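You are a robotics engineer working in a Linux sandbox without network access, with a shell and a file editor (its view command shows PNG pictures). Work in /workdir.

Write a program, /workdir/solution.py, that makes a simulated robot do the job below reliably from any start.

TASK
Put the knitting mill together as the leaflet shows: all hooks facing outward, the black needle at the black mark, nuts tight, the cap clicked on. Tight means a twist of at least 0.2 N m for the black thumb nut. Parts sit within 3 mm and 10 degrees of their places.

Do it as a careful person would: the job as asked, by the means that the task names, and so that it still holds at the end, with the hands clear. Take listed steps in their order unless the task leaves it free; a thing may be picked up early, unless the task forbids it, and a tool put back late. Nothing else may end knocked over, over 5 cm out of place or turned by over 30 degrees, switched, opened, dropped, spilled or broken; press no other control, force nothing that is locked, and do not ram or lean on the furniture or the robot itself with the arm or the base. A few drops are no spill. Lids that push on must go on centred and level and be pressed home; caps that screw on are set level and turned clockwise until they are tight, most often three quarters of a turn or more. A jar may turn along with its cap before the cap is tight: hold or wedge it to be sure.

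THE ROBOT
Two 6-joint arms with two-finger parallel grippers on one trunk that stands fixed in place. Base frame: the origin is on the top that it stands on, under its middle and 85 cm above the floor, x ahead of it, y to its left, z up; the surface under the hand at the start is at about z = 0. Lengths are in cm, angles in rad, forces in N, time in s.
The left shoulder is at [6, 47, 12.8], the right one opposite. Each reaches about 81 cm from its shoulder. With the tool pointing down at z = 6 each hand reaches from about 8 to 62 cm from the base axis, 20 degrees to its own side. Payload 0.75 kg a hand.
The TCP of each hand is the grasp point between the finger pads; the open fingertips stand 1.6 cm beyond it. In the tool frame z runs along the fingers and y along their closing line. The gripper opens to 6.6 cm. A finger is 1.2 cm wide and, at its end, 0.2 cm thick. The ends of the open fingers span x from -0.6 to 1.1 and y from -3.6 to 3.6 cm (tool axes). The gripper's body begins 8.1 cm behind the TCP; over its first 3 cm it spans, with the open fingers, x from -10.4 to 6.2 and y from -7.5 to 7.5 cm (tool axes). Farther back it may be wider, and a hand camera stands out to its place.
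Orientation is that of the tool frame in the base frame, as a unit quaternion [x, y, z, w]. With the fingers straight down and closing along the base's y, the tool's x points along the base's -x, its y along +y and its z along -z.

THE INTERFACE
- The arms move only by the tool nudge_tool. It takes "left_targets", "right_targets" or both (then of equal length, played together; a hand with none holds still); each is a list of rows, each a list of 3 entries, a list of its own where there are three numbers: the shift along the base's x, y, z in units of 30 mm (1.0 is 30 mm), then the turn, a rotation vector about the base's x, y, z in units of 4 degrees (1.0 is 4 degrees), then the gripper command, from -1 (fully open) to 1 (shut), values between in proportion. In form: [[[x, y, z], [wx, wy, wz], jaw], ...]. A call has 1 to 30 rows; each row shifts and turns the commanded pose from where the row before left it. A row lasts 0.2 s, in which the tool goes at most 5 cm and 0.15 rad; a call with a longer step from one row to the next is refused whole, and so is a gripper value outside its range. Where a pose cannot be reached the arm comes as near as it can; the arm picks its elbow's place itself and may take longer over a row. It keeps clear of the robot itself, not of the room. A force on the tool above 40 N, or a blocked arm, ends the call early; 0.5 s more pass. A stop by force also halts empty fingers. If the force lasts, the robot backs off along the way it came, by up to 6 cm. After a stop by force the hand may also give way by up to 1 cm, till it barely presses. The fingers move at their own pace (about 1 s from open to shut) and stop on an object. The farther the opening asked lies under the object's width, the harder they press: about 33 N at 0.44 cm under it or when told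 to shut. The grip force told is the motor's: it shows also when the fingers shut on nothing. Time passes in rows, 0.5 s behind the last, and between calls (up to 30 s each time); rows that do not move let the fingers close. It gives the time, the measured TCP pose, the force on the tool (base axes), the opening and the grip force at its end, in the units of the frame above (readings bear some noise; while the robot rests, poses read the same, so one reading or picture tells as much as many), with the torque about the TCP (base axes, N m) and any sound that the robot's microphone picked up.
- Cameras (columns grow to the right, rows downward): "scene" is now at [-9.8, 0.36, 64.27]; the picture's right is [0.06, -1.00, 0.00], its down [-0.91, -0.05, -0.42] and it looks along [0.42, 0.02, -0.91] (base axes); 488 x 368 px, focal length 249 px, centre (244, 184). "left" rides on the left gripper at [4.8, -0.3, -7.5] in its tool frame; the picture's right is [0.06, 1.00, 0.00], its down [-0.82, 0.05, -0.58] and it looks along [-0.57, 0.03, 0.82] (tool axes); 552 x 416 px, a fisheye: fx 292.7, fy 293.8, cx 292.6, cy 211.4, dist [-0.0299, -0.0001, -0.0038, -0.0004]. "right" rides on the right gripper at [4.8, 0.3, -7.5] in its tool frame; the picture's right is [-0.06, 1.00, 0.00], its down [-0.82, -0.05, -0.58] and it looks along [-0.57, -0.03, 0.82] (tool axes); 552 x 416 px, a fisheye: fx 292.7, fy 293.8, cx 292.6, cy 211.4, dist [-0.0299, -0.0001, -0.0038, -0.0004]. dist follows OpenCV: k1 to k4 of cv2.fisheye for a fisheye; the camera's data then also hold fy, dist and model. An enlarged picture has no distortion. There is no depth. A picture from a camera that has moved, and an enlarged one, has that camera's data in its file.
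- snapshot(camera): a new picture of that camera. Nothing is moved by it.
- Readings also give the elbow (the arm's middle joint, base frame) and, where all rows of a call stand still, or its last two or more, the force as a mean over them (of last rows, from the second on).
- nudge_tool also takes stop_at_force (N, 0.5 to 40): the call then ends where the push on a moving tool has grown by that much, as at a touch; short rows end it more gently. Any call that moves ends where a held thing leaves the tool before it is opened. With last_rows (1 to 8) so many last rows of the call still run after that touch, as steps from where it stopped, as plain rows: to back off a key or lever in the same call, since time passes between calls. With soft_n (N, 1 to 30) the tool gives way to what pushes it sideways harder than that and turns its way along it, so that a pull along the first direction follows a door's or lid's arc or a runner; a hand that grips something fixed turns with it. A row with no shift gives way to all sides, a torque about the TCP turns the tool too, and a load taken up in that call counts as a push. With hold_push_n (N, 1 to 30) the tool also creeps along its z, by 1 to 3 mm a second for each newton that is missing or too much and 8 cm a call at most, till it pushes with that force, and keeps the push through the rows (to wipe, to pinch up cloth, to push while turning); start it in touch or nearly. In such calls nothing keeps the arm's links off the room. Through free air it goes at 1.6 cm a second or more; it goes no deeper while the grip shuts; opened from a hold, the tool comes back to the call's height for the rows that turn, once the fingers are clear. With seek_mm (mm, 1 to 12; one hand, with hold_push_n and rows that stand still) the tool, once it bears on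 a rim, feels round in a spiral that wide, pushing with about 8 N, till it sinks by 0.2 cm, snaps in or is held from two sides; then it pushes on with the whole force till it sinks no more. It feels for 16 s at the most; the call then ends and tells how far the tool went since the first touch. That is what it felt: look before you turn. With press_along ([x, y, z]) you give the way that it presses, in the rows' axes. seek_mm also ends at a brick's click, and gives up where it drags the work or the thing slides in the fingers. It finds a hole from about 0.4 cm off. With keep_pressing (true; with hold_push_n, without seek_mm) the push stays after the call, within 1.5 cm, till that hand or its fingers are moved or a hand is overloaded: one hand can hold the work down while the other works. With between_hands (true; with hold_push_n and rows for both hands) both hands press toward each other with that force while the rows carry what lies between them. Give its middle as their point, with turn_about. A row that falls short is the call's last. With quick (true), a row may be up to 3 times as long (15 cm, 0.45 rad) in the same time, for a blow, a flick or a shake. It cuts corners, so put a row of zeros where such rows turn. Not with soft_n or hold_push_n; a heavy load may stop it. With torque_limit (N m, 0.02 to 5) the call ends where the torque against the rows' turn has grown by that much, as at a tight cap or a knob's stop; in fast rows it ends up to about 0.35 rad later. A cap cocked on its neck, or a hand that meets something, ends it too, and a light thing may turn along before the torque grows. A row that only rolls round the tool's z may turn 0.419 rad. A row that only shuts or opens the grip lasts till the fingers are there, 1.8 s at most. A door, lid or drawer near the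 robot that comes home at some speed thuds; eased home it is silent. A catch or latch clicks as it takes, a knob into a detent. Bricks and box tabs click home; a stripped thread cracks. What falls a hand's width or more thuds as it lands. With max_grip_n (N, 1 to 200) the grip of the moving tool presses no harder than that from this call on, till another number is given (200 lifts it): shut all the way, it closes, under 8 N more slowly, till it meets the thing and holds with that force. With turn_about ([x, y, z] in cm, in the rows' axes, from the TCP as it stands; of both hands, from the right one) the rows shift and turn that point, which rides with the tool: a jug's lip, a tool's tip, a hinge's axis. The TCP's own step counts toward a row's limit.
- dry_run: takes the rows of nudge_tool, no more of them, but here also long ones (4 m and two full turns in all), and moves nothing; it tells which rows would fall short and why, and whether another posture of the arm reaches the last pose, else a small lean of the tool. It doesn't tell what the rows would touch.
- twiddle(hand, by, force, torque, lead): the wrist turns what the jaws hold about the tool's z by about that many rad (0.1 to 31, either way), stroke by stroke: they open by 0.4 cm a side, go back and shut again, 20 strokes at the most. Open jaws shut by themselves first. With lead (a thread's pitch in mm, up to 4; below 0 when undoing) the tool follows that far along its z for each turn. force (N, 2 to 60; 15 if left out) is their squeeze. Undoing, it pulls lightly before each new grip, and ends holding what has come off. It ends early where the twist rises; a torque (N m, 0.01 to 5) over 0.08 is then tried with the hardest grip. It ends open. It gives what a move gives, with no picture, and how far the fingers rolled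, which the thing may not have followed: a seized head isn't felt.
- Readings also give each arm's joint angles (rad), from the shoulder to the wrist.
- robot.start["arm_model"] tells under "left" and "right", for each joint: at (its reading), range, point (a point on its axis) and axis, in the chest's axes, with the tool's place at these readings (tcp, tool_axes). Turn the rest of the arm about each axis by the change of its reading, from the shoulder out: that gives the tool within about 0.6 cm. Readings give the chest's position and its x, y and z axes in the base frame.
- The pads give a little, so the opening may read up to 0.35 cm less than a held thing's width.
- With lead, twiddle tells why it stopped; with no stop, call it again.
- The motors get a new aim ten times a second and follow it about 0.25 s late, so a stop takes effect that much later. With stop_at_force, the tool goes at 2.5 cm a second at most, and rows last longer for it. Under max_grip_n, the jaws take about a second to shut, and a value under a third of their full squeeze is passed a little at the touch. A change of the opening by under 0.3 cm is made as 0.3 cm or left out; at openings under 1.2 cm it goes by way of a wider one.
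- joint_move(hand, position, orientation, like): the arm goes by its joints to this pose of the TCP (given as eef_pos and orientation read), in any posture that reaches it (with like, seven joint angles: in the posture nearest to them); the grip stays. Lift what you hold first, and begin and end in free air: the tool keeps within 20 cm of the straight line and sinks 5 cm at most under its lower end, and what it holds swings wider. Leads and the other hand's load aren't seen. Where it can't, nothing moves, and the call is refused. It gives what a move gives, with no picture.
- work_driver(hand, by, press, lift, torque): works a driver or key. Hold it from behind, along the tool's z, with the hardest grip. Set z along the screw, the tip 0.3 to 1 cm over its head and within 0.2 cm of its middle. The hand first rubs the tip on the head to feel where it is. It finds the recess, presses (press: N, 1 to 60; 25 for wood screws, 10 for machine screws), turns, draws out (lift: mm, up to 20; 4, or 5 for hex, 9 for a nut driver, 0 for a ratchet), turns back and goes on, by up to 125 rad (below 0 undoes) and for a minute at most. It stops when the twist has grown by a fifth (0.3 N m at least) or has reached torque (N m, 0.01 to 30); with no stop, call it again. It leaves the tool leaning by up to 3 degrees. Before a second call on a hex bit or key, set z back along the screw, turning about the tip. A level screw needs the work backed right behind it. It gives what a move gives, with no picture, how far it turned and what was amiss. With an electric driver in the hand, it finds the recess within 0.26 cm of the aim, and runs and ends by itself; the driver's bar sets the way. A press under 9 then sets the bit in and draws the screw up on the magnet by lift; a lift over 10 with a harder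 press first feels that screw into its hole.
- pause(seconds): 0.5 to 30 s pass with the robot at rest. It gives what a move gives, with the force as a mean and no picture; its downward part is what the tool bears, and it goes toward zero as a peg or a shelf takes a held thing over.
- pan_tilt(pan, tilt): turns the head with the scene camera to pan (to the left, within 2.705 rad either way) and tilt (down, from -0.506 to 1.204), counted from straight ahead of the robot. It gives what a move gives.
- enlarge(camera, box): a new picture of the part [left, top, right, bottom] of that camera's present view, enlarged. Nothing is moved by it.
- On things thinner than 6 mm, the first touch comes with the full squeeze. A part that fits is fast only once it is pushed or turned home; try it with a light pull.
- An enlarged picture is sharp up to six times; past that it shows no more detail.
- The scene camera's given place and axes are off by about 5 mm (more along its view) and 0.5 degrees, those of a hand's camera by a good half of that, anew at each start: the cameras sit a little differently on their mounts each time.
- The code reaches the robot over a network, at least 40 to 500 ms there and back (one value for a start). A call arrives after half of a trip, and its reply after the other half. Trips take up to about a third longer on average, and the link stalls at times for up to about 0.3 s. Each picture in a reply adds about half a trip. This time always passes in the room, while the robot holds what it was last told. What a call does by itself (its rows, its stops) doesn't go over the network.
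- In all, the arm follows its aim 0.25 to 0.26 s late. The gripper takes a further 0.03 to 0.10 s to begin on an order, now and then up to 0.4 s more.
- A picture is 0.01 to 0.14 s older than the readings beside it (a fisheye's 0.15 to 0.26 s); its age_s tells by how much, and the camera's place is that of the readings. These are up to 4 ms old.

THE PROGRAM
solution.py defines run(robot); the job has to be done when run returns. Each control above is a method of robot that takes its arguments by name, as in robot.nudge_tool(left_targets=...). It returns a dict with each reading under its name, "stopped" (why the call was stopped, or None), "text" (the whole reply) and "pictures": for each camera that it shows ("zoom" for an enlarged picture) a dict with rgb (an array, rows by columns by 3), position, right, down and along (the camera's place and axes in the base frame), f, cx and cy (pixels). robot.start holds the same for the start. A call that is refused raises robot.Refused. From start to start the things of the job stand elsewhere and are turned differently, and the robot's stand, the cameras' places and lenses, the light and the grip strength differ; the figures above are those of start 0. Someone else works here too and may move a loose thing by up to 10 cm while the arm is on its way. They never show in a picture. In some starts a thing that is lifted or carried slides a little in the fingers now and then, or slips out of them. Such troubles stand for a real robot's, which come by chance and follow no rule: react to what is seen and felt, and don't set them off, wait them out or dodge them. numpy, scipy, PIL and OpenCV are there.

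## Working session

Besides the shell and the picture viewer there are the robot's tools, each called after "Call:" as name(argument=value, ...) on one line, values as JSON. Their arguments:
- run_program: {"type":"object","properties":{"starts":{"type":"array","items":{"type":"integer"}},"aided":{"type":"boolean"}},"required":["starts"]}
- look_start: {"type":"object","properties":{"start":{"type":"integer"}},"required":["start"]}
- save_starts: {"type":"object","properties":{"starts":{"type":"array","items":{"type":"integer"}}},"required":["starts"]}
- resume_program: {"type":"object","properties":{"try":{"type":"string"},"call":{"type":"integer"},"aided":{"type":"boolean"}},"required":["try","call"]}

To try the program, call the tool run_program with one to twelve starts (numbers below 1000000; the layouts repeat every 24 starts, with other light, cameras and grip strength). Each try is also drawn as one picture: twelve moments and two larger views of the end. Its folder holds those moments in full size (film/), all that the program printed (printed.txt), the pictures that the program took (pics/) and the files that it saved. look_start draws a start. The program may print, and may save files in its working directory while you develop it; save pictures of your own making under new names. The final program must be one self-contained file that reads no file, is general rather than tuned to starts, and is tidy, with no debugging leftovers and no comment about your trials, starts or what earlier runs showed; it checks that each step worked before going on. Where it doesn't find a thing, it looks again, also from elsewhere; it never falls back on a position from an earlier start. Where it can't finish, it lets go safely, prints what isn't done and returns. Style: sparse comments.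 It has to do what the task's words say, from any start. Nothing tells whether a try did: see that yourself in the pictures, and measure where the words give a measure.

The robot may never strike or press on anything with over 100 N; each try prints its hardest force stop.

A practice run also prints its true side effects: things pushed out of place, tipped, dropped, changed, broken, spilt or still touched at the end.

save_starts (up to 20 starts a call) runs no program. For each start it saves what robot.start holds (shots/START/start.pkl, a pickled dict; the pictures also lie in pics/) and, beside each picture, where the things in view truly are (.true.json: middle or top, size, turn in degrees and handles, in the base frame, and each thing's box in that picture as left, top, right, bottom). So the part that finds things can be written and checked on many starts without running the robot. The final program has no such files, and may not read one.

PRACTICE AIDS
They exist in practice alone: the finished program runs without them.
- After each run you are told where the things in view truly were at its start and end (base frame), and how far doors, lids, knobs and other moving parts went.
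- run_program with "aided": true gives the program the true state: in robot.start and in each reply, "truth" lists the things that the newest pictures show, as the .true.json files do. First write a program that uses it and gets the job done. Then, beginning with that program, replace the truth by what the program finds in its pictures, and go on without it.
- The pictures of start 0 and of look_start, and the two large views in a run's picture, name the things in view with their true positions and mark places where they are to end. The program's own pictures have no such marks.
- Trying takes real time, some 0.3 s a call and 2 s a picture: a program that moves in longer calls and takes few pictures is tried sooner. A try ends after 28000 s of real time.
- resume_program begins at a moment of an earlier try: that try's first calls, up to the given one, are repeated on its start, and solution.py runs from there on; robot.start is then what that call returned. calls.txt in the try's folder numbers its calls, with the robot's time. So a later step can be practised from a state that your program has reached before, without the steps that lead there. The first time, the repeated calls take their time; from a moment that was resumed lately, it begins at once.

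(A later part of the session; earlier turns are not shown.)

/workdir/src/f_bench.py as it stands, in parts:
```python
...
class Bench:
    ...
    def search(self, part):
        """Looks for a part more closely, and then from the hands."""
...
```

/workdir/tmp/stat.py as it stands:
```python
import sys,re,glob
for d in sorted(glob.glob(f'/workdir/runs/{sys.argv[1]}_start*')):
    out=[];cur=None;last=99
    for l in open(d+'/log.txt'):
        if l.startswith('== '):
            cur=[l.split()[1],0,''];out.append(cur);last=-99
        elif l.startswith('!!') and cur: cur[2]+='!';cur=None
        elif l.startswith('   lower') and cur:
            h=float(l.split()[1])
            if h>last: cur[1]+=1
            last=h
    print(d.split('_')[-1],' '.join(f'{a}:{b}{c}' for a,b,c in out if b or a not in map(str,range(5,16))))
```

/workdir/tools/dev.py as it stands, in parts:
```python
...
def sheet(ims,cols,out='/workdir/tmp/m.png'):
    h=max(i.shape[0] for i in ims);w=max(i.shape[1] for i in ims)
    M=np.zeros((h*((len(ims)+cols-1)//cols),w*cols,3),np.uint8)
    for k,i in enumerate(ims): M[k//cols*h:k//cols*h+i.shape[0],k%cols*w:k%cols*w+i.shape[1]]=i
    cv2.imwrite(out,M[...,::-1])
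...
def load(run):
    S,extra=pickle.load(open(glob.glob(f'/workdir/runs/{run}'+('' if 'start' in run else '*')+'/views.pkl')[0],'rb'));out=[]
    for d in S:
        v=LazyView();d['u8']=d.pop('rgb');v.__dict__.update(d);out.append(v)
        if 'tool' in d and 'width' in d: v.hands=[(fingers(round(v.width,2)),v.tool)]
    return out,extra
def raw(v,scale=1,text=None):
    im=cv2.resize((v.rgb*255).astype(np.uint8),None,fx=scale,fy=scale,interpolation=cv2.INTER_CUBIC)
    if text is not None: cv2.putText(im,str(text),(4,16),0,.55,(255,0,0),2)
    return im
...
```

Call:
run_program(starts=[1,4,2,10,6,16])

```text
start 1: the program ran to its end; ended at 177 s after 114 calls; force stops 0; side effects: none; picture: runs/036_start1/film.png
truly, at the start (base frame, cm): yellow gear ring middle [29.7, 35.4, 1.3], turned -26.0 degrees; teal clamp ring middle [24.8, -24.0, 1.4], turned -50.0 degrees; black hook needle middle [11.0, 21.4, 4.5], turned -180.0 degrees; blue hook needle middle [11.0, 17.8, 4.5], turned -180.0 degrees; blue hook needle middle [11.0, 14.2, 4.5], turned -180.0 degrees; blue hook needle middle [11.0, -14.2, 4.5], turned -180.0 degrees; blue hook needle middle [11.0, -17.8, 4.5], turned -180.0 degrees; blue hook needle middle [11.0, -21.4, 4.5], turned -180.0 degrees; blue hook needle middle [11.0, -25.0, 4.5], turned -180.0 degrees; blue hook needle middle [11.0, -28.6, 4.5], turned -180.0 degrees; blue hook needle middle [11.0, -32.2, 4.5], turned -180.0 degrees; blue hook needle middle [11.0, 32.2, 4.5], turned -180.0 degrees; blue hook needle middle [11.0, 28.6, 4.5], turned -180.0 degrees; blue hook needle middle [11.0, 25.0, 4.5], turned -180.0 degrees; white crank wheel middle [10.9, -2.8, 4.2], turned -90.0 degrees; green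 yarn guide middle [36.3, 14.9, 1.2], turned -28.0 degrees
truly, at the end (base frame, cm): yellow gear ring middle [24.1, 0.0, 3.0], turned -8.0 degrees; teal clamp ring middle [24.8, -24.0, 1.4], turned -50.0 degrees; black hook needle middle [11.0, 21.4, 4.5], turned -180.0 degrees; blue hook needle middle [11.0, 17.8, 4.5], turned -180.0 degrees; blue hook needle middle [11.0, 14.2, 4.5], turned -180.0 degrees; blue hook needle middle [11.0, -14.2, 4.5], turned -180.0 degrees; blue hook needle middle [11.0, -17.8, 4.5], turned -180.0 degrees; blue hook needle middle [11.0, -21.4, 4.5], turned -180.0 degrees; blue hook needle middle [11.0, -25.0, 4.5], turned -180.0 degrees; blue hook needle middle [11.0, -28.6, 4.5], turned -180.0 degrees; blue hook needle middle [11.0, -32.2, 4.5], turned -180.0 degrees; blue hook needle middle [11.0, 32.2, 4.5], turned -180.0 degrees; blue hook needle middle [11.0, 28.6, 4.5], turned -180.0 degrees; blue hook needle middle [11.0, 25.0, 4.5], turned -180.0 degrees; white crank wheel middle [10.9, -2.8, 4.2], turned -90.0 degrees; green yarn guide middle [36.3, 14.9, 1.2], turned -28.0 degrees

start 4: the program ran to its end; ended at 192 s after 112 calls; force stops 0; side effects: none; picture: runs/036_start4/film.png
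truly, at the start (base frame, cm): yellow gear ring middle [31.6, 26.0, 1.6], turned 78.0 degrees; teal clamp ring middle [24.8, -24.0, 1.4], turned -50.0 degrees; black hook needle middle [11.0, 21.4, 4.5], turned 180.0 degrees; blue hook needle middle [11.0, 17.8, 4.5], turned 180.0 degrees; blue hook needle middle [11.0, 14.2, 4.5], turned 180.0 degrees; blue hook needle middle [11.0, -14.2, 4.5], turned 180.0 degrees; blue hook needle middle [11.0, -17.8, 4.5], turned 180.0 degrees; blue hook needle middle [11.0, -21.4, 4.5], turned 180.0 degrees; blue hook needle middle [11.0, -25.0, 4.5], turned 180.0 degrees; blue hook needle middle [11.0, -28.6, 4.5], turned 180.0 degrees; blue hook needle middle [11.0, -32.2, 4.5], turned 180.0 degrees; blue hook needle middle [11.0, 32.2, 4.5], turned 180.0 degrees; blue hook needle middle [11.0, 28.6, 4.5], turned 180.0 degrees; blue hook needle middle [11.0, 25.0, 4.5], turned 180.0 degrees; white crank wheel middle [10.9, -2.8, 4.2], turned -90.0 degrees; green yarn guide middle [21.2, 24.6, 1.5], turned 4.0 degrees
truly, at the end (base frame, cm): yellow gear ring middle [24.0, 0.0, 3.0], turned 7.0 degrees; teal clamp ring middle [24.8, -24.0, 1.4], turned -50.0 degrees; black hook needle middle [11.1, 21.4, 4.5], turned 180.0 degrees; blue hook needle middle [11.1, 17.8, 4.5], turned 180.0 degrees; blue hook needle middle [11.1, 14.2, 4.5], turned 180.0 degrees; blue hook needle middle [11.1, -14.2, 4.5], turned 180.0 degrees; blue hook needle middle [11.1, -17.8, 4.5], turned 180.0 degrees; blue hook needle middle [11.1, -21.4, 4.5], turned 180.0 degrees; blue hook needle middle [11.1, -25.0, 4.5], turned 180.0 degrees; blue hook needle middle [11.1, -28.6, 4.5], turned 180.0 degrees; blue hook needle middle [11.1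, -32.2, 4.5], turned 180.0 degrees; blue hook needle middle [11.1, 32.2, 4.5], turned 180.0 degrees; blue hook needle middle [11.1, 28.6, 4.5], turned 180.0 degrees; blue hook needle middle [11.1, 25.0, 4.5], turned 180.0 degrees; white crank wheel middle [10.9, -2.8, 4.2], turned -90.0 degrees; green yarn guide middle [21.2, 24.6, 1.5], turned 4.0 degrees

start 2: the program ran to its end; ended at 184 s after 112 calls; force stops 0; side effects: none; picture: runs/036_start2/film.png
truly, at the start (base frame, cm): yellow gear ring middle [27.2, 29.3, 1.6], turned 92.0 degrees; teal clamp ring middle [24.8, -24.0, 1.4], turned -50.0 degrees; black hook needle middle [11.0, 21.4, 4.5], turned 180.0 degrees; blue hook needle middle [11.0, 17.8, 4.5], turned 180.0 degrees; blue hook needle middle [11.0, 14.2, 4.5], turned 180.0 degrees; blue hook needle middle [11.0, -14.2, 4.5], turned 180.0 degrees; blue hook needle middle [11.0, -17.8, 4.5], turned 180.0 degrees; blue hook needle middle [11.0, -21.4, 4.5], turned 180.0 degrees; blue hook needle middle [11.0, -25.0, 4.5], turned 180.0 degrees; blue hook needle middle [11.0, -28.6, 4.5], turned 180.0 degrees; blue hook needle middle [11.0, -32.2, 4.5], turned 180.0 degrees; blue hook needle middle [11.0, 32.2, 4.5], turned 180.0 degrees; blue hook needle middle [11.0, 28.6, 4.5], turned 180.0 degrees; blue hook needle middle [11.0, 25.0, 4.5], turned 180.0 degrees; white crank wheel middle [10.9, -2.8, 4.2], turned -90.0 degrees; green yarn guide middle [28.4, 17.2, 1.5], turned 159.0 degrees
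truly, at the end (base frame, cm): yellow gear ring middle [24.0, 0.0, 3.0], turned 148.0 degrees; teal clamp ring middle [24.8, -24.0, 1.4], turned -50.0 degrees; black hook needle middle [11.0, 21.4, 4.5], turned 180.0 degrees; blue hook needle middle [11.0, 17.8, 4.5], turned 180.0 degrees; blue hook needle middle [11.0, 14.2, 4.5], turned 180.0 degrees; blue hook needle middle [11.0, -14.2, 4.5], turned 180.0 degrees; blue hook needle middle [11.0, -17.8, 4.5], turned 180.0 degrees; blue hook needle middle [11.0, -21.4, 4.5], turned 180.0 degrees; blue hook needle middle [11.0, -25.0, 4.5], turned 180.0 degrees; blue hook needle middle [11.0, -28.6, 4.5], turned 180.0 degrees; blue hook needle middle [11.0, -32.2, 4.5], turned 180.0 degrees; blue hook needle middle [11.0, 32.2, 4.5], turned 180.0 degrees; blue hook needle middle [11.0, 28.6, 4.5], turned 180.0 degrees; blue hook needle middle [11.0, 25.0, 4.5], turned 180.0 degrees; white crank wheel middle [10.9, -2.8, 4.2], turned -90.0 degrees; green yarn guide middle [28.4, 17.2, 1.5], turned 159.0 degrees

start 10: the program ran to its end; ended at 404 s after 311 calls; force stops 0; side effects: none; picture: runs/036_start10/film.png
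truly, at the start (base frame, cm): yellow gear ring middle [29.9, 29.2, 1.6], turned 166.0 degrees; teal clamp ring middle [24.8, -24.0, 1.4], turned -50.0 degrees; black hook needle middle [11.0, 21.4, 4.5], turned 180.0 degrees; blue hook needle middle [11.0, 17.8, 4.5], turned 180.0 degrees; blue hook needle middle [11.0, 14.2, 4.5], turned 180.0 degrees; blue hook needle middle [11.0, -17.8, 4.5], turned 180.0 degrees; blue hook needle middle [11.0, -21.4, 4.5], turned 180.0 degrees; blue hook needle middle [11.0, -25.0, 4.5], turned 180.0 degrees; blue hook needle middle [11.0, -28.6, 4.5], turned 180.0 degrees; blue hook needle middle [11.0, -32.2, 4.5], turned 180.0 degrees; blue hook needle middle [11.0, 32.2, 4.5], turned 180.0 degrees; blue hook needle middle [11.0, 28.6, 4.5], turned 180.0 degrees; blue hook needle middle [11.0, 25.0, 4.5], turned 180.0 degrees; white crank wheel middle [10.9, -2.8, 4.2], turned -90.0 degrees; green yarn guide middle [35.3, -7.6, 1.2], turned -14.0 degrees; orange row counter middle [2.1, 19.2, 1.1], turned 119.0 degrees
truly, at the end (base frame, cm): yellow gear ring middle [26.8, 10.1, 5.9], turned 112.0 degrees; teal clamp ring middle [24.8, -24.0, 1.4], turned -50.0 degrees; black hook needle middle [11.0, 21.4, 4.5], turned 180.0 degrees; blue hook needle middle [11.0, 17.8, 4.5], turned 180.0 degrees; blue hook needle middle [11.0, 14.2, 4.5], turned 180.0 degrees; blue hook needle middle [11.0, -14.2, 4.5], turned 180.0 degrees; blue hook needle middle [11.0, -17.8, 4.5], turned 180.0 degrees; blue hook needle middle [11.0, -21.4, 4.5], turned 180.0 degrees; blue hook needle middle [11.0, -25.0, 4.5], turned 180.0 degrees; blue hook needle middle [11.0, -28.6, 4.5], turned 180.0 degrees; blue hook needle middle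 [11.0, -32.2, 4.5], turned 180.0 degrees; blue hook needle middle [11.0, 32.2, 4.5], turned 180.0 degrees; blue hook needle middle [11.0, 28.6, 4.5], turned 180.0 degrees; blue hook needle middle [11.0, 25.0, 4.5], turned 180.0 degrees; white crank wheel middle [10.9, -2.8, 4.2], turned -90.0 degrees; green yarn guide middle [35.3, -7.6, 1.2], turned -14.0 degrees
Traceback (most recent call last):
  File "solution.py", line 1884, in run
    try: body(B,robot)
         ~~~~^^^^^^^^^
  File "solution.py", line 1931, in body
    B.assemble()
    ~~~~~~~~~~^^
  File "solution.py", line 1823, in assemble
    raise Trouble(f"the {seat.part.name} could not be fitted")
<run_path>.Trouble: the yellow gear ring could not be fitted

start 6: the program ran to its end; ended at 674 s after 453 calls; force stops 0; side effects: none; picture: runs/036_start6/film.png
truly, at the start (base frame, cm): yellow gear ring middle [25.3, 36.7, 1.3], turned -172.0 degrees; teal clamp ring middle [24.8, -24.0, 1.4], turned -50.0 degrees; blue hook needle middle [11.0, -17.8, 4.5], turned 180.0 degrees; blue hook needle middle [11.0, -21.4, 4.5], turned 180.0 degrees; blue hook needle middle [11.0, -25.0, 4.5], turned 180.0 degrees; blue hook needle middle [11.0, -28.6, 4.5], turned 180.0 degrees; blue hook needle middle [11.0, -32.2, 4.5], turned 180.0 degrees; blue hook needle middle [11.0, 32.2, 4.5], turned 180.0 degrees; white crank wheel middle [10.9, -2.8, 4.2], turned -90.0 degrees; green yarn guide middle [35.4, 23.9, 1.2], turned -68.0 degrees; orange row counter middle [2.6, 29.2, 1.1], turned 81.0 degrees; black thumb nut middle [11.1, 9.2, 1.7], turned -90.0 degrees; black thumb nut middle [11.1, 4.0, 1.7], turned -90.0 degrees; eyelet press lever middle [39.5, -48.0, 29.9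], turned to -0.0 degrees (shut 0.0, open 50.0); eyelet press ram middle [42.0, -48.0, 10.9], slid to 0.0 (shut 0.0, open 2.2); ball of yarn middle [33.0, 58.0, 3.0], turned 90.0 degrees
truly, at the end (base frame, cm): yellow gear ring middle [26.3, 8.7, 5.5], turned 107.0 degrees; teal clamp ring middle [24.8, -24.0, 1.4], turned -50.0 degrees; black hook needle middle [11.0, 21.4, 4.5], turned -180.0 degrees; blue hook needle middle [11.0, 17.8, 4.5], turned -180.0 degrees; blue hook needle middle [11.0, 14.2, 4.5], turned -180.0 degrees; blue hook needle middle [11.0, -14.2, 4.5], turned -180.0 degrees; blue hook needle middle [11.0, -17.8, 4.5], turned -180.0 degrees; blue hook needle middle [11.0, -21.4, 4.5], turned -180.0 degrees; blue hook needle middle [11.0, -25.0, 4.5], turned -180.0 degrees; blue hook needle middle [11.0, -28.6, 4.5], turned -180.0 degrees; blue hook needle middle [11.0, -32.2, 4.5], turned -180.0 degrees; blue hook needle middle [11.0, 32.2, 4.5], turned -180.0 degrees; blue hook needle middle [11.0, 28.6, 4.5], turned -180.0 degrees; blue hook needle middle [11.0, 25.0, 4.5], turned -180.0 degrees; white crank wheel middle [10.9, -2.8, 4.2], turned -90.0 degrees; green yarn guide middle [35.4, 23.9, 1.2], turned -68.0 degrees
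truly, parts that move: eyelet press lever turns from 0 (shut) to 50 (open) degrees: -0 at the start, -0 to -0 on the way, -0 at the end; eyelet press ram slides from 0 (shut) to 22 (open) mm: 0 at the start, 0 to 0 on the way, 0 at the end
Traceback (most recent call last):
  File "solution.py", line 1884, in run
    try: body(B,robot)
         ~~~~^^^^^^^^^
  File "solution.py", line 1931, in body
    B.assemble()
    ~~~~~~~~~~^^
  File "solution.py", line 1823, in assemble
    raise Trouble(f"the {seat.part.name} could not be fitted")
<run_path>.Trouble: the yellow gear ring could not be fitted

start 16: the program ran to its end; ended at 194 s after 115 calls; force stops 0; side effects: none; picture: runs/036_start16/film.png
truly, at the start (base frame, cm): yellow gear ring middle [24.8, 32.2, 1.6], turned 166.0 degrees; teal clamp ring middle [24.8, -24.0, 1.4], turned -50.0 degrees; black hook needle middle [11.0, 21.4, 4.5], turned -180.0 degrees; blue hook needle middle [11.0, 17.8, 4.5], turned -180.0 degrees; blue hook needle middle [11.0, 14.2, 4.5], turned -180.0 degrees; blue hook needle middle [11.0, -14.2, 4.5], turned -180.0 degrees; blue hook needle middle [11.0, -17.8, 4.5], turned -180.0 degrees; blue hook needle middle [11.0, -21.4, 4.5], turned -180.0 degrees; blue hook needle middle [11.0, -25.0, 4.5], turned -180.0 degrees; blue hook needle middle [11.0, -28.6, 4.5], turned -180.0 degrees; blue hook needle middle [11.0, -32.2, 4.5], turned -180.0 degrees; blue hook needle middle [11.0, 32.2, 4.5], turned -180.0 degrees; blue hook needle middle [11.0, 28.6, 4.5], turned -180.0 degrees; blue hook needle middle [11.0, 25.0, 4.5], turned -180.0 degrees; white crank wheel middle [10.9, -2.8, 4.2], turned -90.0 degrees; green yarn guide middle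 [36.8, 16.2, 1.2], turned -38.0 degrees
truly, at the end (base frame, cm): yellow gear ring middle [24.0, 0.1, 3.0], turned 64.0 degrees; teal clamp ring middle [24.8, -24.0, 1.4], turned -50.0 degrees; black hook needle middle [11.1, 21.4, 4.5], turned -180.0 degrees; blue hook needle middle [11.1, 17.8, 4.5], turned -180.0 degrees; blue hook needle middle [11.1, 14.2, 4.5], turned -180.0 degrees; blue hook needle middle [11.1, -14.2, 4.5], turned -180.0 degrees; blue hook needle middle [11.1, -17.8, 4.5], turned -180.0 degrees; blue hook needle middle [11.1, -21.4, 4.5], turned -180.0 degrees; blue hook needle middle [11.1, -25.0, 4.5], turned -180.0 degrees; blue hook needle middle [11.1, -28.6, 4.5], turned -180.0 degrees; blue hook needle middle [11.1, -32.2, 4.5], turned -180.0 degrees; blue hook needle middle [11.1, 32.2, 4.5], turned -180.0 degrees; blue hook needle middle [11.1, 28.6, 4.5], turned -180.0 degrees; blue hook needle middle [11.1, 25.0, 4.5], turned -180.0 degrees; white crank wheel middle [10.9, -2.8, 4.2], turned -90.0 degrees; green yarn guide middle [36.8, 16.2, 1.2], turned -37.0 degrees
```

```bash
cd /workdir; cat > tmp/dr.sh <<'E'
#!/bin/bash
cd /workdir; for d in runs/$1_start*; do echo "--- $d"; awk '/^== DROP/{f=1} f' $d/log.txt | grep -E "^==|check|!!|inspect|rival|DONE|Error|track|wiggle|stuck|spot $2" | sed -E 's/ \[\[.*//' | cut -c1-120 | head -${3:-14}; done
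E
chmod +x tmp/dr.sh; tmp/dr.sh 036 yellow
```

```text
--- runs/036_start1
== DROP 0.2 [28.1  27.69 10.69]
!! dropped t 116.3 call 59
  track 0.66 [ 0.1  0.  -0.   0.   0.   0. ]
  spot yellow gear ring 0.82 [28.02 27.42  1.88]
== 0 yellow gear ring left cost 0.36 t 122.1 call 75  yaw/lean [(-30, 1), (-10, 0)]
  inspect 0.81 0.48 0.97 [-0.1  3.5 -2.3  0.8  0.3  0. ]
  check 0.68 0.31 0.86 [0.5 0.2 2.6 1.2 2.3 1.4]
  track 0.68 [-0. -0. -0.  0.  0. -0.]
DONE 0 t 168.9 calls 112
--- runs/036_start10
== DROP 0.65 [27.17 10.8  10.21]
!! dropped t 122.4 call 58
  track 0.60 [ 0.1  0.  -0.   0.   0.   0. ]
  spot yellow gear ring 0.39 [ 29.75 -56.81   1.81]
  spot yellow gear ring 0.66 [28.61  9.44  1.93]
== 0 yellow gear ring left cost 0.31 t 165.0 call 107  yaw/lean [(-50, 5), (-10, 0)]
  inspect 0.37 0.12 0.60 [-7.5  6.9  8.2  3.4 -7.  -0.1]
!! the yellow gear ring is not where it was t 170.3 call 109
  track 0.60 [ 0.  0. -0.  0.  0.  0.]
  spot yellow gear ring 0.34 [26.19 14.05  2.34]
  spot yellow gear ring 0.35 [28.51 14.92  2.04]
  spot yellow gear ring 0.25 [29.36 12.04  1.43]
  spot yellow gear ring 0.32 [28.41 15.03  2.08]
  spot yellow gear ring 0.33 [28.17 15.01  2.23]
--- runs/036_start16
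== DROP 0.5 [25.89 16.81 10.2 ]
!! dropped t 124.0 call 59
  track 0.69 [-0.  -0.  -0.  -0.   0.  -0.1]
  spot yellow gear ring 0.83 [26.54 16.53  2.8 ]
== 0 yellow gear ring left cost 0.37 t 132.7 call 76  yaw/lean [(-70, 10), (-130, 0)]
  inspect 0.81 0.50 0.96 [-0.3  0.5 -1.9 -0.1  0.5 -0. ]
  check 0.73 0.40 0.93 [-0.1  0.3  2.3 -1.3  1.4 -0.7]
  track 0.72 [ 0.  -0.1  0.   0.   0.  -0. ]
DONE 0 t 182.5 calls 113
--- runs/036_start2
== DROP 0.5 [25.53 14.81  9.82]
!! dropped t 122.2 call 59
  track 0.68 [ 0. -0.  0.  0.  0.  0.]
  spot yellow gear ring 0.81 [25.59 15.4   3.29]
== 0 yellow gear ring left cost 0.28 t 128.6 call 75  yaw/lean [(-50, 11), (-10, 0)]
  inspect 0.79 0.49 0.95 [ 0.3  0.9 -1.   0.4  0.4 -0. ]
  check 0.63 0.20 0.90 [ 0.3 -0.6  1.6  2.3 -1.1 -0.6]
  track 0.71 [-0.  -0.1  0.  -0.   0.  -0. ]
DONE 0 t 174.7 calls 110
--- runs/036_start4
== DROP 0.35 [31.32 18.31 10.2 ]
!! dropped t 121.0 call 59
  track 0.68 [ 0.  -0.  -0.   0.   0.  -0.1]
  spot yellow gear ring 0.87 [30.96 17.8   2.86]
== 0 yellow gear ring left cost 0.47 t 129.7 call 75  yaw/lean [(-90, 9), (-130, 0)]
  inspect 0.82 0.52 0.92 [ 1.9  0.5 -1.4 -0.2  0.6  0. ]
  check 0.71 0.41 0.87 [-0.7 -0.1  0.9 -0.4  0.4  1.7]
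  track 0.68 [-0.  -0.1 -0.   0.   0.  -0. ]
DONE 0 t 181.0 calls 110
--- runs/036_start6
== DROP 0.8 [26.85  7.32 10.38]
!! dropped t 147.7 call 60
  track 0.53 [-0.  -0.1 -0.  -0.   0.  -0. ]
  spot yellow gear ring 0.19 [28.8   9.8   1.69]
  spot yellow gear ring 0.19 [28.26  6.59  3.46]
  spot yellow gear ring 0.31 [30.49 11.06  1.56]
  spot yellow gear ring 0.40 [30.43 10.68  1.61]
  spot yellow gear ring 0.29 [29.95 11.59  1.61]
!! no yellow gear ring is to be seen t 266.9 call 153
  track 0.53 [-0. -0. -0. -0.  0. -0.]
  spot yellow gear ring 0.19 [28.36  9.88  1.62]
  spot yellow gear ring 0.19 [28.21  9.75  1.67]
  spot yellow gear ring 0.17 [28.29  6.78  3.25]
  spot yellow gear ring 0.18 [27.95  6.85  3.4 ]
```

```bash
cd /workdir; cat > tmp/v1.py <<'E'
exec(open('tools/dev.py').read())
ims=[]
for r in ('036_start10','036_start6'):
    V,ex=load(r);L=open(f'runs/{r}/log.txt').read().split('\n')
    k=[i for i,l in enumerate(L) if 'DROP' in l][0]
    ids=[int(re.search(r'\[(\d+) ',L[i-1])[1]) for i in range(k,len(L)) if 'spot yellow' in L[i] and 'scene' in L[i-1]][:8]
    print(r,ids,[ (int(m[1]),m[2]) for l in L[k:k+12] for m in [re.search(r'\[(\d+) (\w+)\]',l)] if m])
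    first=[int(m[1]) for l in L[k:k+12] for m in [re.search(r'\[(\d+) (\w+)\]',l)] if m]
    for i in (first[0],first[2],ids[1]): ims.append(cv2.resize(raw(V[i],1,str(i)),(520,392)))
sheet(ims,3)
E
python3 tmp/v1.py; cat src/b_vision.py
```

```text
036_start10 [58, 92, 125, 158] [(26, 'scene'), (27, 'scene'), (28, 'scene'), (29, 'scene'), (30, 'scene'), (31, 'scene')]
036_start6 [78, 129, 182, 237] [(28, 'scene'), (29, 'scene'), (30, 'scene'), (31, 'scene'), (32, 'scene'), (33, 'scene')]
# ---------------------------------------------------------------- vision

# hue and its tolerance in degrees, the saturations where the colour begins and is sure, their change with hue
HUES = {"pink": (343, 22, 0.09, 0.15, 0), "red": (0, 14, 0.45, 0.62, 0), "orange": (22, 12, 0.5, 0.62, 0.02),
        "yellow": (48, 17, 0.37, 0.52, -0.02), "green": (108, 34, 0.17, 0.27, 0), "teal": (173, 19, 0.23, 0.36, 0),
        "wood": (32, 12, 0.15, 0.24, 0)}
GREY = np.array([0.93, 1.0, 1.065])  # the board's colour, to which each camera is balanced
BLOOM = 0.4  # pixels by which the brighter side spreads over an edge, per unit of contrast


def ramp(v, low, high):
    return np.clip((v - low) / (high - low), 0, 1)


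def likeness(colour, rgb, around=0.62):
    """How much each pixel looks like the colour, from 0 to 1, amid things as bright as around."""
    h, s, v = np.moveaxis(cv2.cvtColor(rgb.astype(np.float32), cv2.COLOR_RGB2HSV), -1, 0)
    if colour == "white":
        return ramp(v, 0.4, 0.65) * ramp(s, 0.3, 0.16)
    if colour == "black":
        return ramp(v / around, 0.8, 0.56) * ramp(s * v, 0.16, 0.08)
    if colour == "blue":
        return ramp(abs(h - 205), 34, 22) * ramp((rgb[..., 1] - rgb[..., 0]) / (v + 0.03), 0.09, 0.125) * ramp(v, 0.08, 0.18)
    hue, width, faint, sure, slope = HUES[colour]
    off = wrap(h - hue, 360)
    s = s - slope * off * (ramp(v, 0.95, 0.82) if colour == "orange" else 1)  # overexposed orange turns yellowish
    return ramp(abs(off), 1.3 * width, 0.8 * width) * ramp(s, faint, sure) * ramp(v, 0.08, 0.18)


class View:
    def __init__(self, picture, gain=1.0):
        self.rgb = np.minimum(np.asarray(picture["rgb"]) / 255 * gain, 1).astype(np.float32)
        axes = np.array([picture["right"], picture["down"], picture["along"]], float).T
        self.T = pose(picture["position"], Rotation.from_matrix(axes).as_matrix())
        self.f = np.array([picture["f"], picture.get("fy", picture["f"])], float)
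        self.c = np.array([picture["cx"], picture["cy"]], float) - 0.5
        self.dist = picture["dist"] if picture.get("model") == "fisheye" else None
        self.size = np.array(self.rgb.shape[1::-1])
        self.hands = []

    def stretch(self, angle):
        return 1 + sum(k * angle ** (2 * i + 2) for i, k in enumerate(self.dist))

    def project(self, P):
        Q = put(inv(self.T), P)
        if self.dist is None:
            return Q[..., :2] / np.maximum(Q[..., 2:], 1e-3) * self.f + self.c
        angle = np.minimum(np.arccos(np.clip(unit(Q)[..., 2:], -1, 1)), 1.5)
        return unit(Q[..., :2]) * angle * self.stretch(angle) * self.f + self.c

    def rays(self, uv):
        m = (np.asarray(uv, float) - self.c) / self.f
        if self.dist is None:
            d = np.concatenate([m, np.ones_like(m[..., :1])], -1)
        else:
            angle = r = np.linalg.norm(m, axis=-1, keepdims=True)
            for _ in range(6):
                angle = r / self.stretch(angle)
            d = np.concatenate([unit(m) * np.sin(angle), np.cos(angle)], -1)
        return unit(d @ self.T[:3, :3].T)

    def on_plane(self, uv, z):
        d = self.rays(uv)
        return self.T[:3, 3] + d * (z - self.T[2, 3]) / np.minimum(d[..., 2:], -1e-3)

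    def shows(self, uv, margin=3):
        inside = ((uv > margin) & (uv < self.size - 1 - margin)).all(-1)
        if self.dist is not None:
            inside &= np.linalg.norm((uv - self.c) / self.f, axis=-1) < 0.93
        return inside

    def box(self, P, zoom):
        """The part of the picture that holds the points, for an enlargement by zoom at most."""
        uv = self.project(np.atleast_2d(P))
        half = np.clip(0.6 * np.ptp(uv, axis=0).max() + 6, self.size / zoom / 2, self.size / 2)
        middle = np.clip((uv.min(0) + uv.max(0)) / 2, half, self.size - half)
        return np.r_[middle - half, middle + half].round().astype(int).tolist()

    def clear(self, P, things):
        """Which points are in the picture and not hidden."""
        rays = P - self.T[:3, 3]
        depth = cast(self.hands + things, self.T[:3, 3], unit(rays))[0]
        return self.shows(self.project(P)) & (depth > np.linalg.norm(rays, axis=1) - 0.1)

    def scale(self, P):
        """Pixels to the cm at a point."""
        return self.f[0] / norm(P - self.T[:3, 3])

    def mask(self, colour):
        rgb = cv2.GaussianBlur(self.rgb, (0, 0), 0.7)
        if colour == "white":
            return ramp(rgb.min(2) / np.percentile(rgb.min(2), 99.5), 0.74, 0.88) * likeness(colour, rgb)
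        if colour != "black":
            return likeness(colour, rgb)
        grey = ramp(np.ptp(rgb, axis=2) / (rgb.max(2) + 0.02), 0.36, 0.26) * (rgb.min(2) < 0.8)
        reach = 2.5 * self.f[0] / self.T[2, 3]
        weight = grey * rgb.max(2) ** 2 + 1e-3
        around = ndimage.uniform_filter(weight * rgb.max(2), 2 * reach) / ndimage.uniform_filter(weight, 2 * reach)
        return likeness(colour, rgb, np.maximum(around, 0.3))

    def sample(self, uv):
        uv = uv.astype(np.float32)
        return cv2.remap(self.rgb, uv[..., 0], uv[..., 1], cv2.INTER_CUBIC,
                         borderMode=cv2.BORDER_REPLICATE).clip(0, 1)


class Solid:
    """A convex body less some convex holes, with points strewn along its edges."""

    def __init__(self, corners, colour, holes=(), step=0.15, traced=True):
        self.corners = corners = np.asarray(corners, float)
        self.colour, self.holes, self.traced = colour, holes, traced
        hull = ConvexHull(corners)
        self.planes = np.unique(hull.equations.round(5), axis=0)
        self.middle = (corners.min(0) + corners.max(0)) / 2
        self.radius = np.linalg.norm(corners - self.middle, axis=1).max()
        rows = []
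        for i, others in enumerate(hull.neighbors):
            for k, j in enumerate(others):
                n, m = hull.equations[i, :3], hull.equations[j, :3]
                if j > i and n @ m < 0.9999:
                    a, b = corners[np.delete(hull.simplices[i], k)]
                    count = max(1, round(norm(b - a) / step))
                    rows += [(a + (b - a) * (t + 0.5) / count, (b - a) / count, n, m)
                             for t in range(count)]
        self.edges = np.array(rows)
        rims = [h.edges[abs(self.depth(h.edges[:, 0])) < 2e-3] for h in holes if h.traced]
        self.rims = np.concatenate(rims) if rims else self.edges[:0]

    def depth(self, P):
        return -(P @ self.planes[:, :3].T + self.planes[:, 3]).max(-1)

    def inset(self, P):
        """How far points lie within the outline, seen from above."""
        sides = self.planes[abs(self.planes[:, 2]) < 0.01]
        return -(P @ sides[:, :3].T + sides[:, 3]).max(-1)

    def span(self, eye, rays):
        slope = rays @ self.planes[:, :3].T
        slope[abs(slope) < 1e-9] = 1e-9
        t = -(self.planes[:, :3] @ eye + self.planes[:, 3]) / slope
        return np.where(slope < 0, t, -1e9).max(1), np.where(slope > 0, t, 1e9).min(1)

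    def hit(self, eye, rays):
        enter, leave = self.span(eye, rays)
        colours = np.full(len(rays), self.colour, object)
        for hole in self.holes:
            a, b = hole.span(eye, rays)
            through = (a < enter + 0.01) & (b > enter) & (b > a)
            enter = np.where(through, b, enter)
            colours[through] = hole.colour
        return np.where((enter < leave - 0.01) & (enter > 0), enter, np.inf), colours

    def outline(self, eye, creases=False):
        to_eye = eye - self.edges[:, 0]
        front = (self.edges[:, 2:] * to_eye[:, None]).sum(-1) > 0
        sharp = creases & front[:, 0] & ((self.edges[:, 2] * self.edges[:, 3]).sum(1) < 0.8)
        return np.concatenate([self.edges[sharp | (front[:, 0] != front[:, 1])], self.rims])[:, :2]


def cast(things, eye, rays):
    """Distance and colour of what each ray meets first among (solids, pose) pairs."""
    depth = np.full(len(rays), np.inf)
    colours = np.full(len(rays), "", object)
    for solids, T in things:
        e, d = put(inv(T), eye), rays @ T[:3, :3]
        for solid in solids:
            v = solid.middle - e
            near = np.flatnonzero(v @ v - (d @ v) ** 2 < solid.radius ** 2)
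            if len(near):
                t, c = solid.hit(e, d[near])
                first = t < depth[near]
                depth[near[first]], colours[near[first]] = t[first], c[first]
    return depth, colours


def contour(view, shape, T, others):
    """Outline points of the shape that the view should show, with the colours beside them."""
    eye = view.T[:3, 3]
    parts = [(s.outline(put(inv(T), eye)), s.colour) for s in shape if s.traced]
    edges = np.concatenate([e for e, _ in parts])
    own = np.concatenate([np.full(len(e), c, object) for e, c in parts])
    P, run = put(T, edges[:, 0]), edges[:, 1] @ T[:3, :3].T
    uv = view.project(P)
    length = np.linalg.norm(view.project(P + run) - uv, axis=1)
    keep = view.shows(uv) & (np.diff(np.floor(np.cumsum(length) / 2.5), prepend=0) > 0)
    local, P, run, own = edges[keep, 0], P[keep], run[keep], own[keep]
    distance = np.linalg.norm(P - eye, axis=1)
    ray = unit(P - eye)
    side = unit(np.cross(ray, run)) * 1.3 / view.f[0]
    depth, colours = cast([(shape, T)] + list(others), eye,
                          unit(np.concatenate([ray, ray + side, ray - side])))
    (_, plus, minus), depth = colours.reshape(3, -1), depth.reshape(3, -1)
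    keep = (depth[0] > distance - 0.12) & ((plus == own) != (minus == own))
    keep &= np.where(plus == own, depth[2], depth[1]) > distance - 0.5
    side[plus == own] *= -1
    uv = view.project(P)
    tangent = unit(view.project(P + 0.1 * run) - uv)
    normal = tangent[:, ::-1] * [1, -1]
    normal *= np.sign(((view.project(P + side * distance[:, None]) - uv) * normal).sum(1))[:, None]
    beyond = np.where(plus == own, minus, plus)
    return local[keep], uv[keep], normal[keep], own[keep], beyond[keep]


def find_edges(view, uv, normal, own, beyond, reach):
    """The best colour edge along each normal: its offset in pixels, weight and contrast."""
    steps = np.arange(-reach - 2.5, reach + 2.6, 0.5)
    line = uv[:, None] + normal[:, None] * steps[:, None]
    aside = normal[:, None, ::-1] * [1, -1]
    rgb = sum(view.sample(line + k * aside) for k in (-0.8, 0, 0.8)) / 3
    slope = np.linalg.norm(ndimage.gaussian_filter1d(rgb, 1.3, 1, order=1), axis=2)
    like = np.zeros(slope.shape)
    for colour in set(own):
        like[own == colour] = likeness(colour, rgb[own == colour], rgb[own == colour].max((1, 2))[:, None] + 0.01)
    dark = beyond == "hole"
    light = rgb[dark].mean(2)
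    like[dark] = ramp(light / (light.max(1, keepdims=True) + 1e-3), 0.45, 0.9)
    behind = np.zeros(slope.shape)
    for colour in set(beyond) & set(HUES):
        rows = (beyond == colour) & np.isin(own, ("blue", "black"))
        if rows.any():
            behind[rows] = -likeness(colour, rgb[rows])
    cool = ramp((rgb[..., 2] - rgb[..., 0]) / (rgb.max(2) + 0.03), 0, 0.16) * ((own == "blue") & (beyond != ""))[:, None]
    fall = np.max([np.maximum(a[:, 1:-9] - a[:, 9:-1], a[:, 3:-7] - a[:, 7:-3]) for a in (like, behind, cool)], 0)
    left, mid, right = slope[:, 4:-6], slope[:, 5:-5], slope[:, 6:-4]
    weight = ramp(fall, 0.1, 0.5) * ramp(mid, 0.008, 0.03) * ((mid >= left) & (mid > right))
    best = (weight * np.sqrt(mid) * np.exp(-(steps[5:-5] / reach) ** 2)).argmax(1)
    light = np.log(rgb.mean(2) + 0.05)
    a, b, c, w, contrast = (v[np.arange(len(uv)), best]
                            for v in (left, mid, right, weight, light[:, 1:-9] - light[:, 9:-1]))
    return steps[5:-5][best] + 0.25 * (a - c) / np.minimum(a - 2 * b + c, -1e-6), w, contrast


def align(view, shape, T, others, reach=0.3):
    """The level shift that lays a shape's edges on the strongest in a view, and how far it stands out."""
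    edges = np.concatenate([s.outline(put(inv(T), view.T[:3, 3]), True) for s in shape])
    P, run = put(T, edges[:, 0]), edges[:, 1] @ T[:3, :3].T
    clear = view.clear(P, [(shape, T)] + others)
    if clear.mean() < 0.25:
        return np.zeros(3), 0.0
    P, run, width = P[clear], run[clear], 0.025 * view.scale(P[0])
    normal = unit(view.project(P + 0.1 * run) - view.project(P))[:, ::-1] * [width, -width]
    steps = np.arange(-reach, reach + 0.01, 0.02)
    shifts = np.array([(x, y, 0) for x in steps for y in steps])
    uv = view.project(P + shifts[:, None])
    light = np.log(cv2.GaussianBlur(view.rgb, (0, 0), width) + 0.1)
    a, b = (cv2.remap(light, *np.moveaxis(np.float32(uv + k * normal), -1, 0), cv2.INTER_LINEAR) for k in (1, -1))
    score = np.sqrt(np.linalg.norm(a - b, axis=2)).mean(1)
    best = (score * np.exp(-(shifts ** 2).sum(1) / (1.4 * reach) ** 2)).argmax()
    return shifts[best], float(score[best] / np.median(score))


def spread(shift, turn, axes=None, pivot=(0, 0, 0)):
    """Information matrix of a pose known to these cm and degrees along the axes, at a point off its origin."""
    sigma = np.r_[np.ones(3) * shift, np.ones(3) * turn * DEG]
    B = np.kron(np.eye(2), np.eye(3) if axes is None else axes[:3, :3])
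    lever = np.eye(6)
    lever[:3, 3:] = np.cross(np.eye(3), pivot).T
    return lever.T @ B @ np.diag(sigma ** -2.0) @ B.T @ lever


class Fit:
    """The pose that lays a shape's outline on the edges in some views."""

    def __init__(self, views, shape, guess, prior, others=(), reaches=(7, 4, 2.5, 2), start=None):
        self.T = guess if start is None else start
        self.info, self.share, self.count, self.bloom = np.zeros((6, 6)), 0.0, 0.0, BLOOM
        for reach in reaches:
            found = []
            for view in views:
                local, uv, normal, own, beyond = contour(view, shape, self.T, view.hands + list(others))
                if len(uv):
                    offset, weight, contrast = find_edges(view, uv, normal, own, beyond, reach)
                    found.append((view, local, uv + normal * offset[:, None], normal, weight, contrast))
            if not found:
                return
            self.settle(found, guess, prior, reach)
        self.found = found

    def settle(self, found, guess, prior, reach):
        weight, contrast = (np.concatenate([f[k] for f in found]) for k in (4, 5))
        for scale in np.maximum(reach * np.array([1.0, 0.6, 0.4, 0.3]), 0.7):
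            J, miss = [], []
            for view, local, target, normal, _, _ in found:
                P = put(self.T, local)
                uv = view.project(P)
                g = np.stack([((view.project(P + 1e-3 * e) - uv) * normal).sum(1) for e in (X, Y, Z)], 1)
                J.append(1e3 * np.c_[g, np.cross(P - self.T[:3, 3], g)])
                miss.append(((target - uv) * normal).sum(1))
            J, miss = np.c_[np.concatenate(J), contrast], np.concatenate(miss) - self.bloom * contrast
            w = weight / (1 + (miss / scale) ** 2) ** 2
            trust = w / (0.6 + 0.12 * reach) ** 2
            H = J.T @ (J * trust[:, None])
            H[6, 6] += 25
            self.info = H[:6, :6] - np.outer(H[6, :6], H[6, :6]) / H[6, 6]
            H[:6, :6] += prior
            pull = J.T @ (miss * trust) + np.r_[prior @ gap(self.T, guess), 25 * (BLOOM - self.bloom)]
            step = np.linalg.solve(H, pull)
            self.T, self.bloom = moved(self.T, step[:6]), self.bloom + step[6]
        self.count = float(w.sum())
        self.share = self.count / len(w)
```

View /workdir/tmp/m.png

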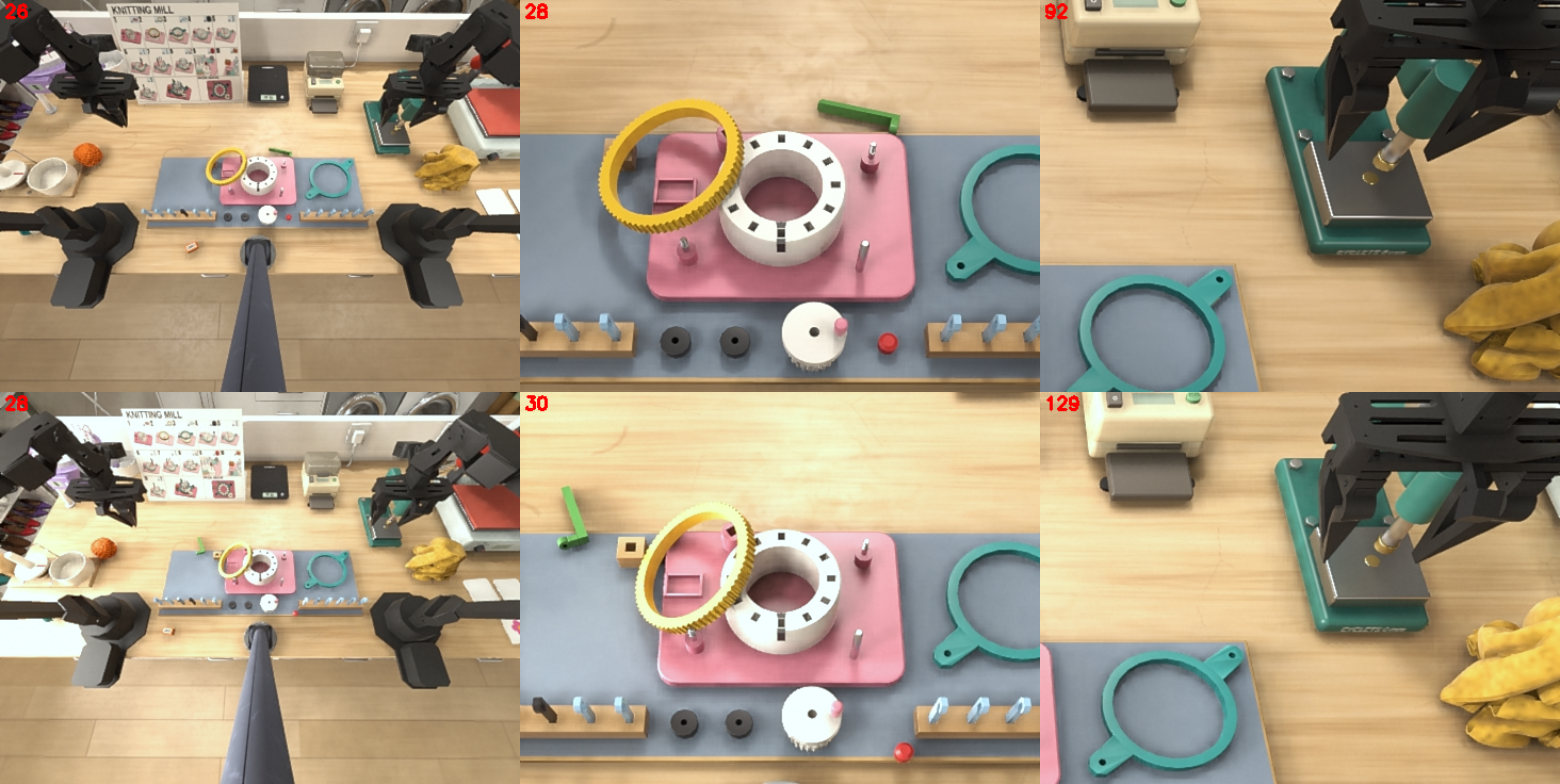

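```bash
cd /workdir; sed -n 50,57p runs/030_start13/calls.txt; grep -n -m3 -E "spot yellow|!!" runs/027_start7/log.txt | cut -c1-170;  sed -n 50,58p runs/027_start7/calls.txt; grep -m2 "spot yellow" runs/030_start13/log.txt; python3 - <<'E'
import pickle
exec(open('tools/dev.py').read())
for r in ('036_start10','036_start6'):
    V,ex=load(r);print(r,[(i,v.tag,round(v.f[0])) for i,v in enumerate(V)][24:60])
E
```

```text
50 121.8 s enlarge
51 123.7 s nudge_tool
52 125.1 s nudge_tool
53 126.7 s nudge_tool
54 127.9 s nudge_tool
55 129.9 s nudge_tool
56 132.1 s nudge_tool
57 133.3 s nudge_tool
9:  spot yellow gear ring 0.85 [23.28 36.53  1.39]
67:!! the left arm was stopped on its way: stopped in row 9 (left hand): the held thing left the tool; the commanded pose is now the measured one t 126.7 call 57 [['stopp
78:  spot yellow gear ring 0.83 [21.59 30.48  1.69]
50 115.6 s nudge_tool
51 115.8 s enlarge
52 117.7 s nudge_tool
53 119.0 s nudge_tool
54 120.5 s nudge_tool
55 121.6 s nudge_tool
56 123.5 s nudge_tool
57 126.7 s nudge_tool
58 127.8 s nudge_tool
  spot yellow gear ring 0.83 [20.51 30.98  1.76]
  spot yellow gear ring 0.84 [21.36 33.01  1.67]
036_start10 [(24, 'calib', 293), (25, 'yellow gear ring', 210), (26, 'scene', 201), (27, 'scene', 643), (28, 'scene', 700), (29, 'scene', 803), (30, 'scene', 803), (31, 'scene', 1173), (32, 'scene', 742), (33, 'scene', 1192), (34, 'scene', 1192), (35, 'scene', 1192), (36, 'scene', 1210), (37, 'scene', 704), (38, 'scene', 336), (39, 'scene', 697), (40, 'scene', 339), (41, 'scene', 700), (42, 'scene', 704), (43, 'scene', 700), (44, 'scene', 697), (45, 'scene', 339), (46, 'scene', 700), (47, 'scene', 337), (48, 'scene', 700), (49, 'scene', 704), (50, 'scene', 700), (51, 'scene', 697), (52, 'scene', 339), (53, 'scene', 700), (54, 'scene',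 337), (55, 'scene', 704), (56, 'scene', 700), (57, 'scene', 340), (58, 'scene', 700), (59, 'yellow gear ring', 200)]
036_start6 [(24, 'calib', 293), (25, 'calib', 293), (26, 'calib', 293), (27, 'yellow gear ring', 200), (28, 'scene', 189), (29, 'scene', 604), (30, 'scene', 658), (31, 'scene', 755), (32, 'scene', 755), (33, 'scene', 755), (34, 'scene', 1120), (35, 'scene', 1137), (36, 'scene', 1123), (37, 'scene', 1123), (38, 'scene', 1137), (39, 'scene', 763), (40, 'scene', 1123), (41, 'scene', 1137), (42, 'scene', 1120), (43, 'scene', 1123), (44, 'scene', 1123), (45, 'scene', 661), (46, 'scene', 397), (47, 'scene', 658), (48, 'scene', 413), (49, 'scene', 380), (50, 'scene', 661), (51, 'scene', 408), (52, 'scene', 397), (53, 'scene', 379), (54, 'scene', 313), (55, 'scene', 661), (56, 'scene', 661), (57, 'scene', 661), (58, 'scene', 332), (59, 'scene', 661)]
```

```bash
cd /workdir && ls && wc -l src/*.py exp/log.py && cat mk.sh && cat exp/e22.py && cat tmp/sum.sh
```

```text
exp
mk.sh
pics
runs
shots
solution.py
src
start0
tmp
tools
  106 src/a_geom.py
  303 src/b_vision.py
  194 src/c_kit.py
  294 src/d_arm.py
  201 src/e_find.py
  243 src/f_bench.py
  103 src/g_plan.py
  402 src/h_work.py
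   67 exp/log.py
 1913 total
#!/bin/bash
cd /workdir; cat src/*.py exp/log.py "$1" > solution.py; python3 -c "import ast;ast.parse(open('solution.py').read())"
def body(B,robot):
    B.prepare()
    B.assemble()
    say('DONE',len(B.open_seats()),'t',robot.t,'calls',robot.n)
    B.scene();B.scene(B.mill[:3,3]+4*Z,4)
run=guarded(body)
#!/bin/bash
cd /workdir; python3 tmp/stat.py $1 | sed -E 's/ [0-9]+:1( |$)/ /g; s/ [0-9]+:1( |$)/ /g; s/ [0-9]+:1( |$)/ /g'
for d in runs/$1_start*; do echo "--- $d $(grep twist $d/log.txt | awk '{printf $2" "}') $(grep HEARD $d/log.txt | awk '{printf $2" "}') $(grep DONE $d/log.txt)"; grep -E '^!!|Error' $d/log.txt | cut -c1-150 | head -${2:-8}; done
```

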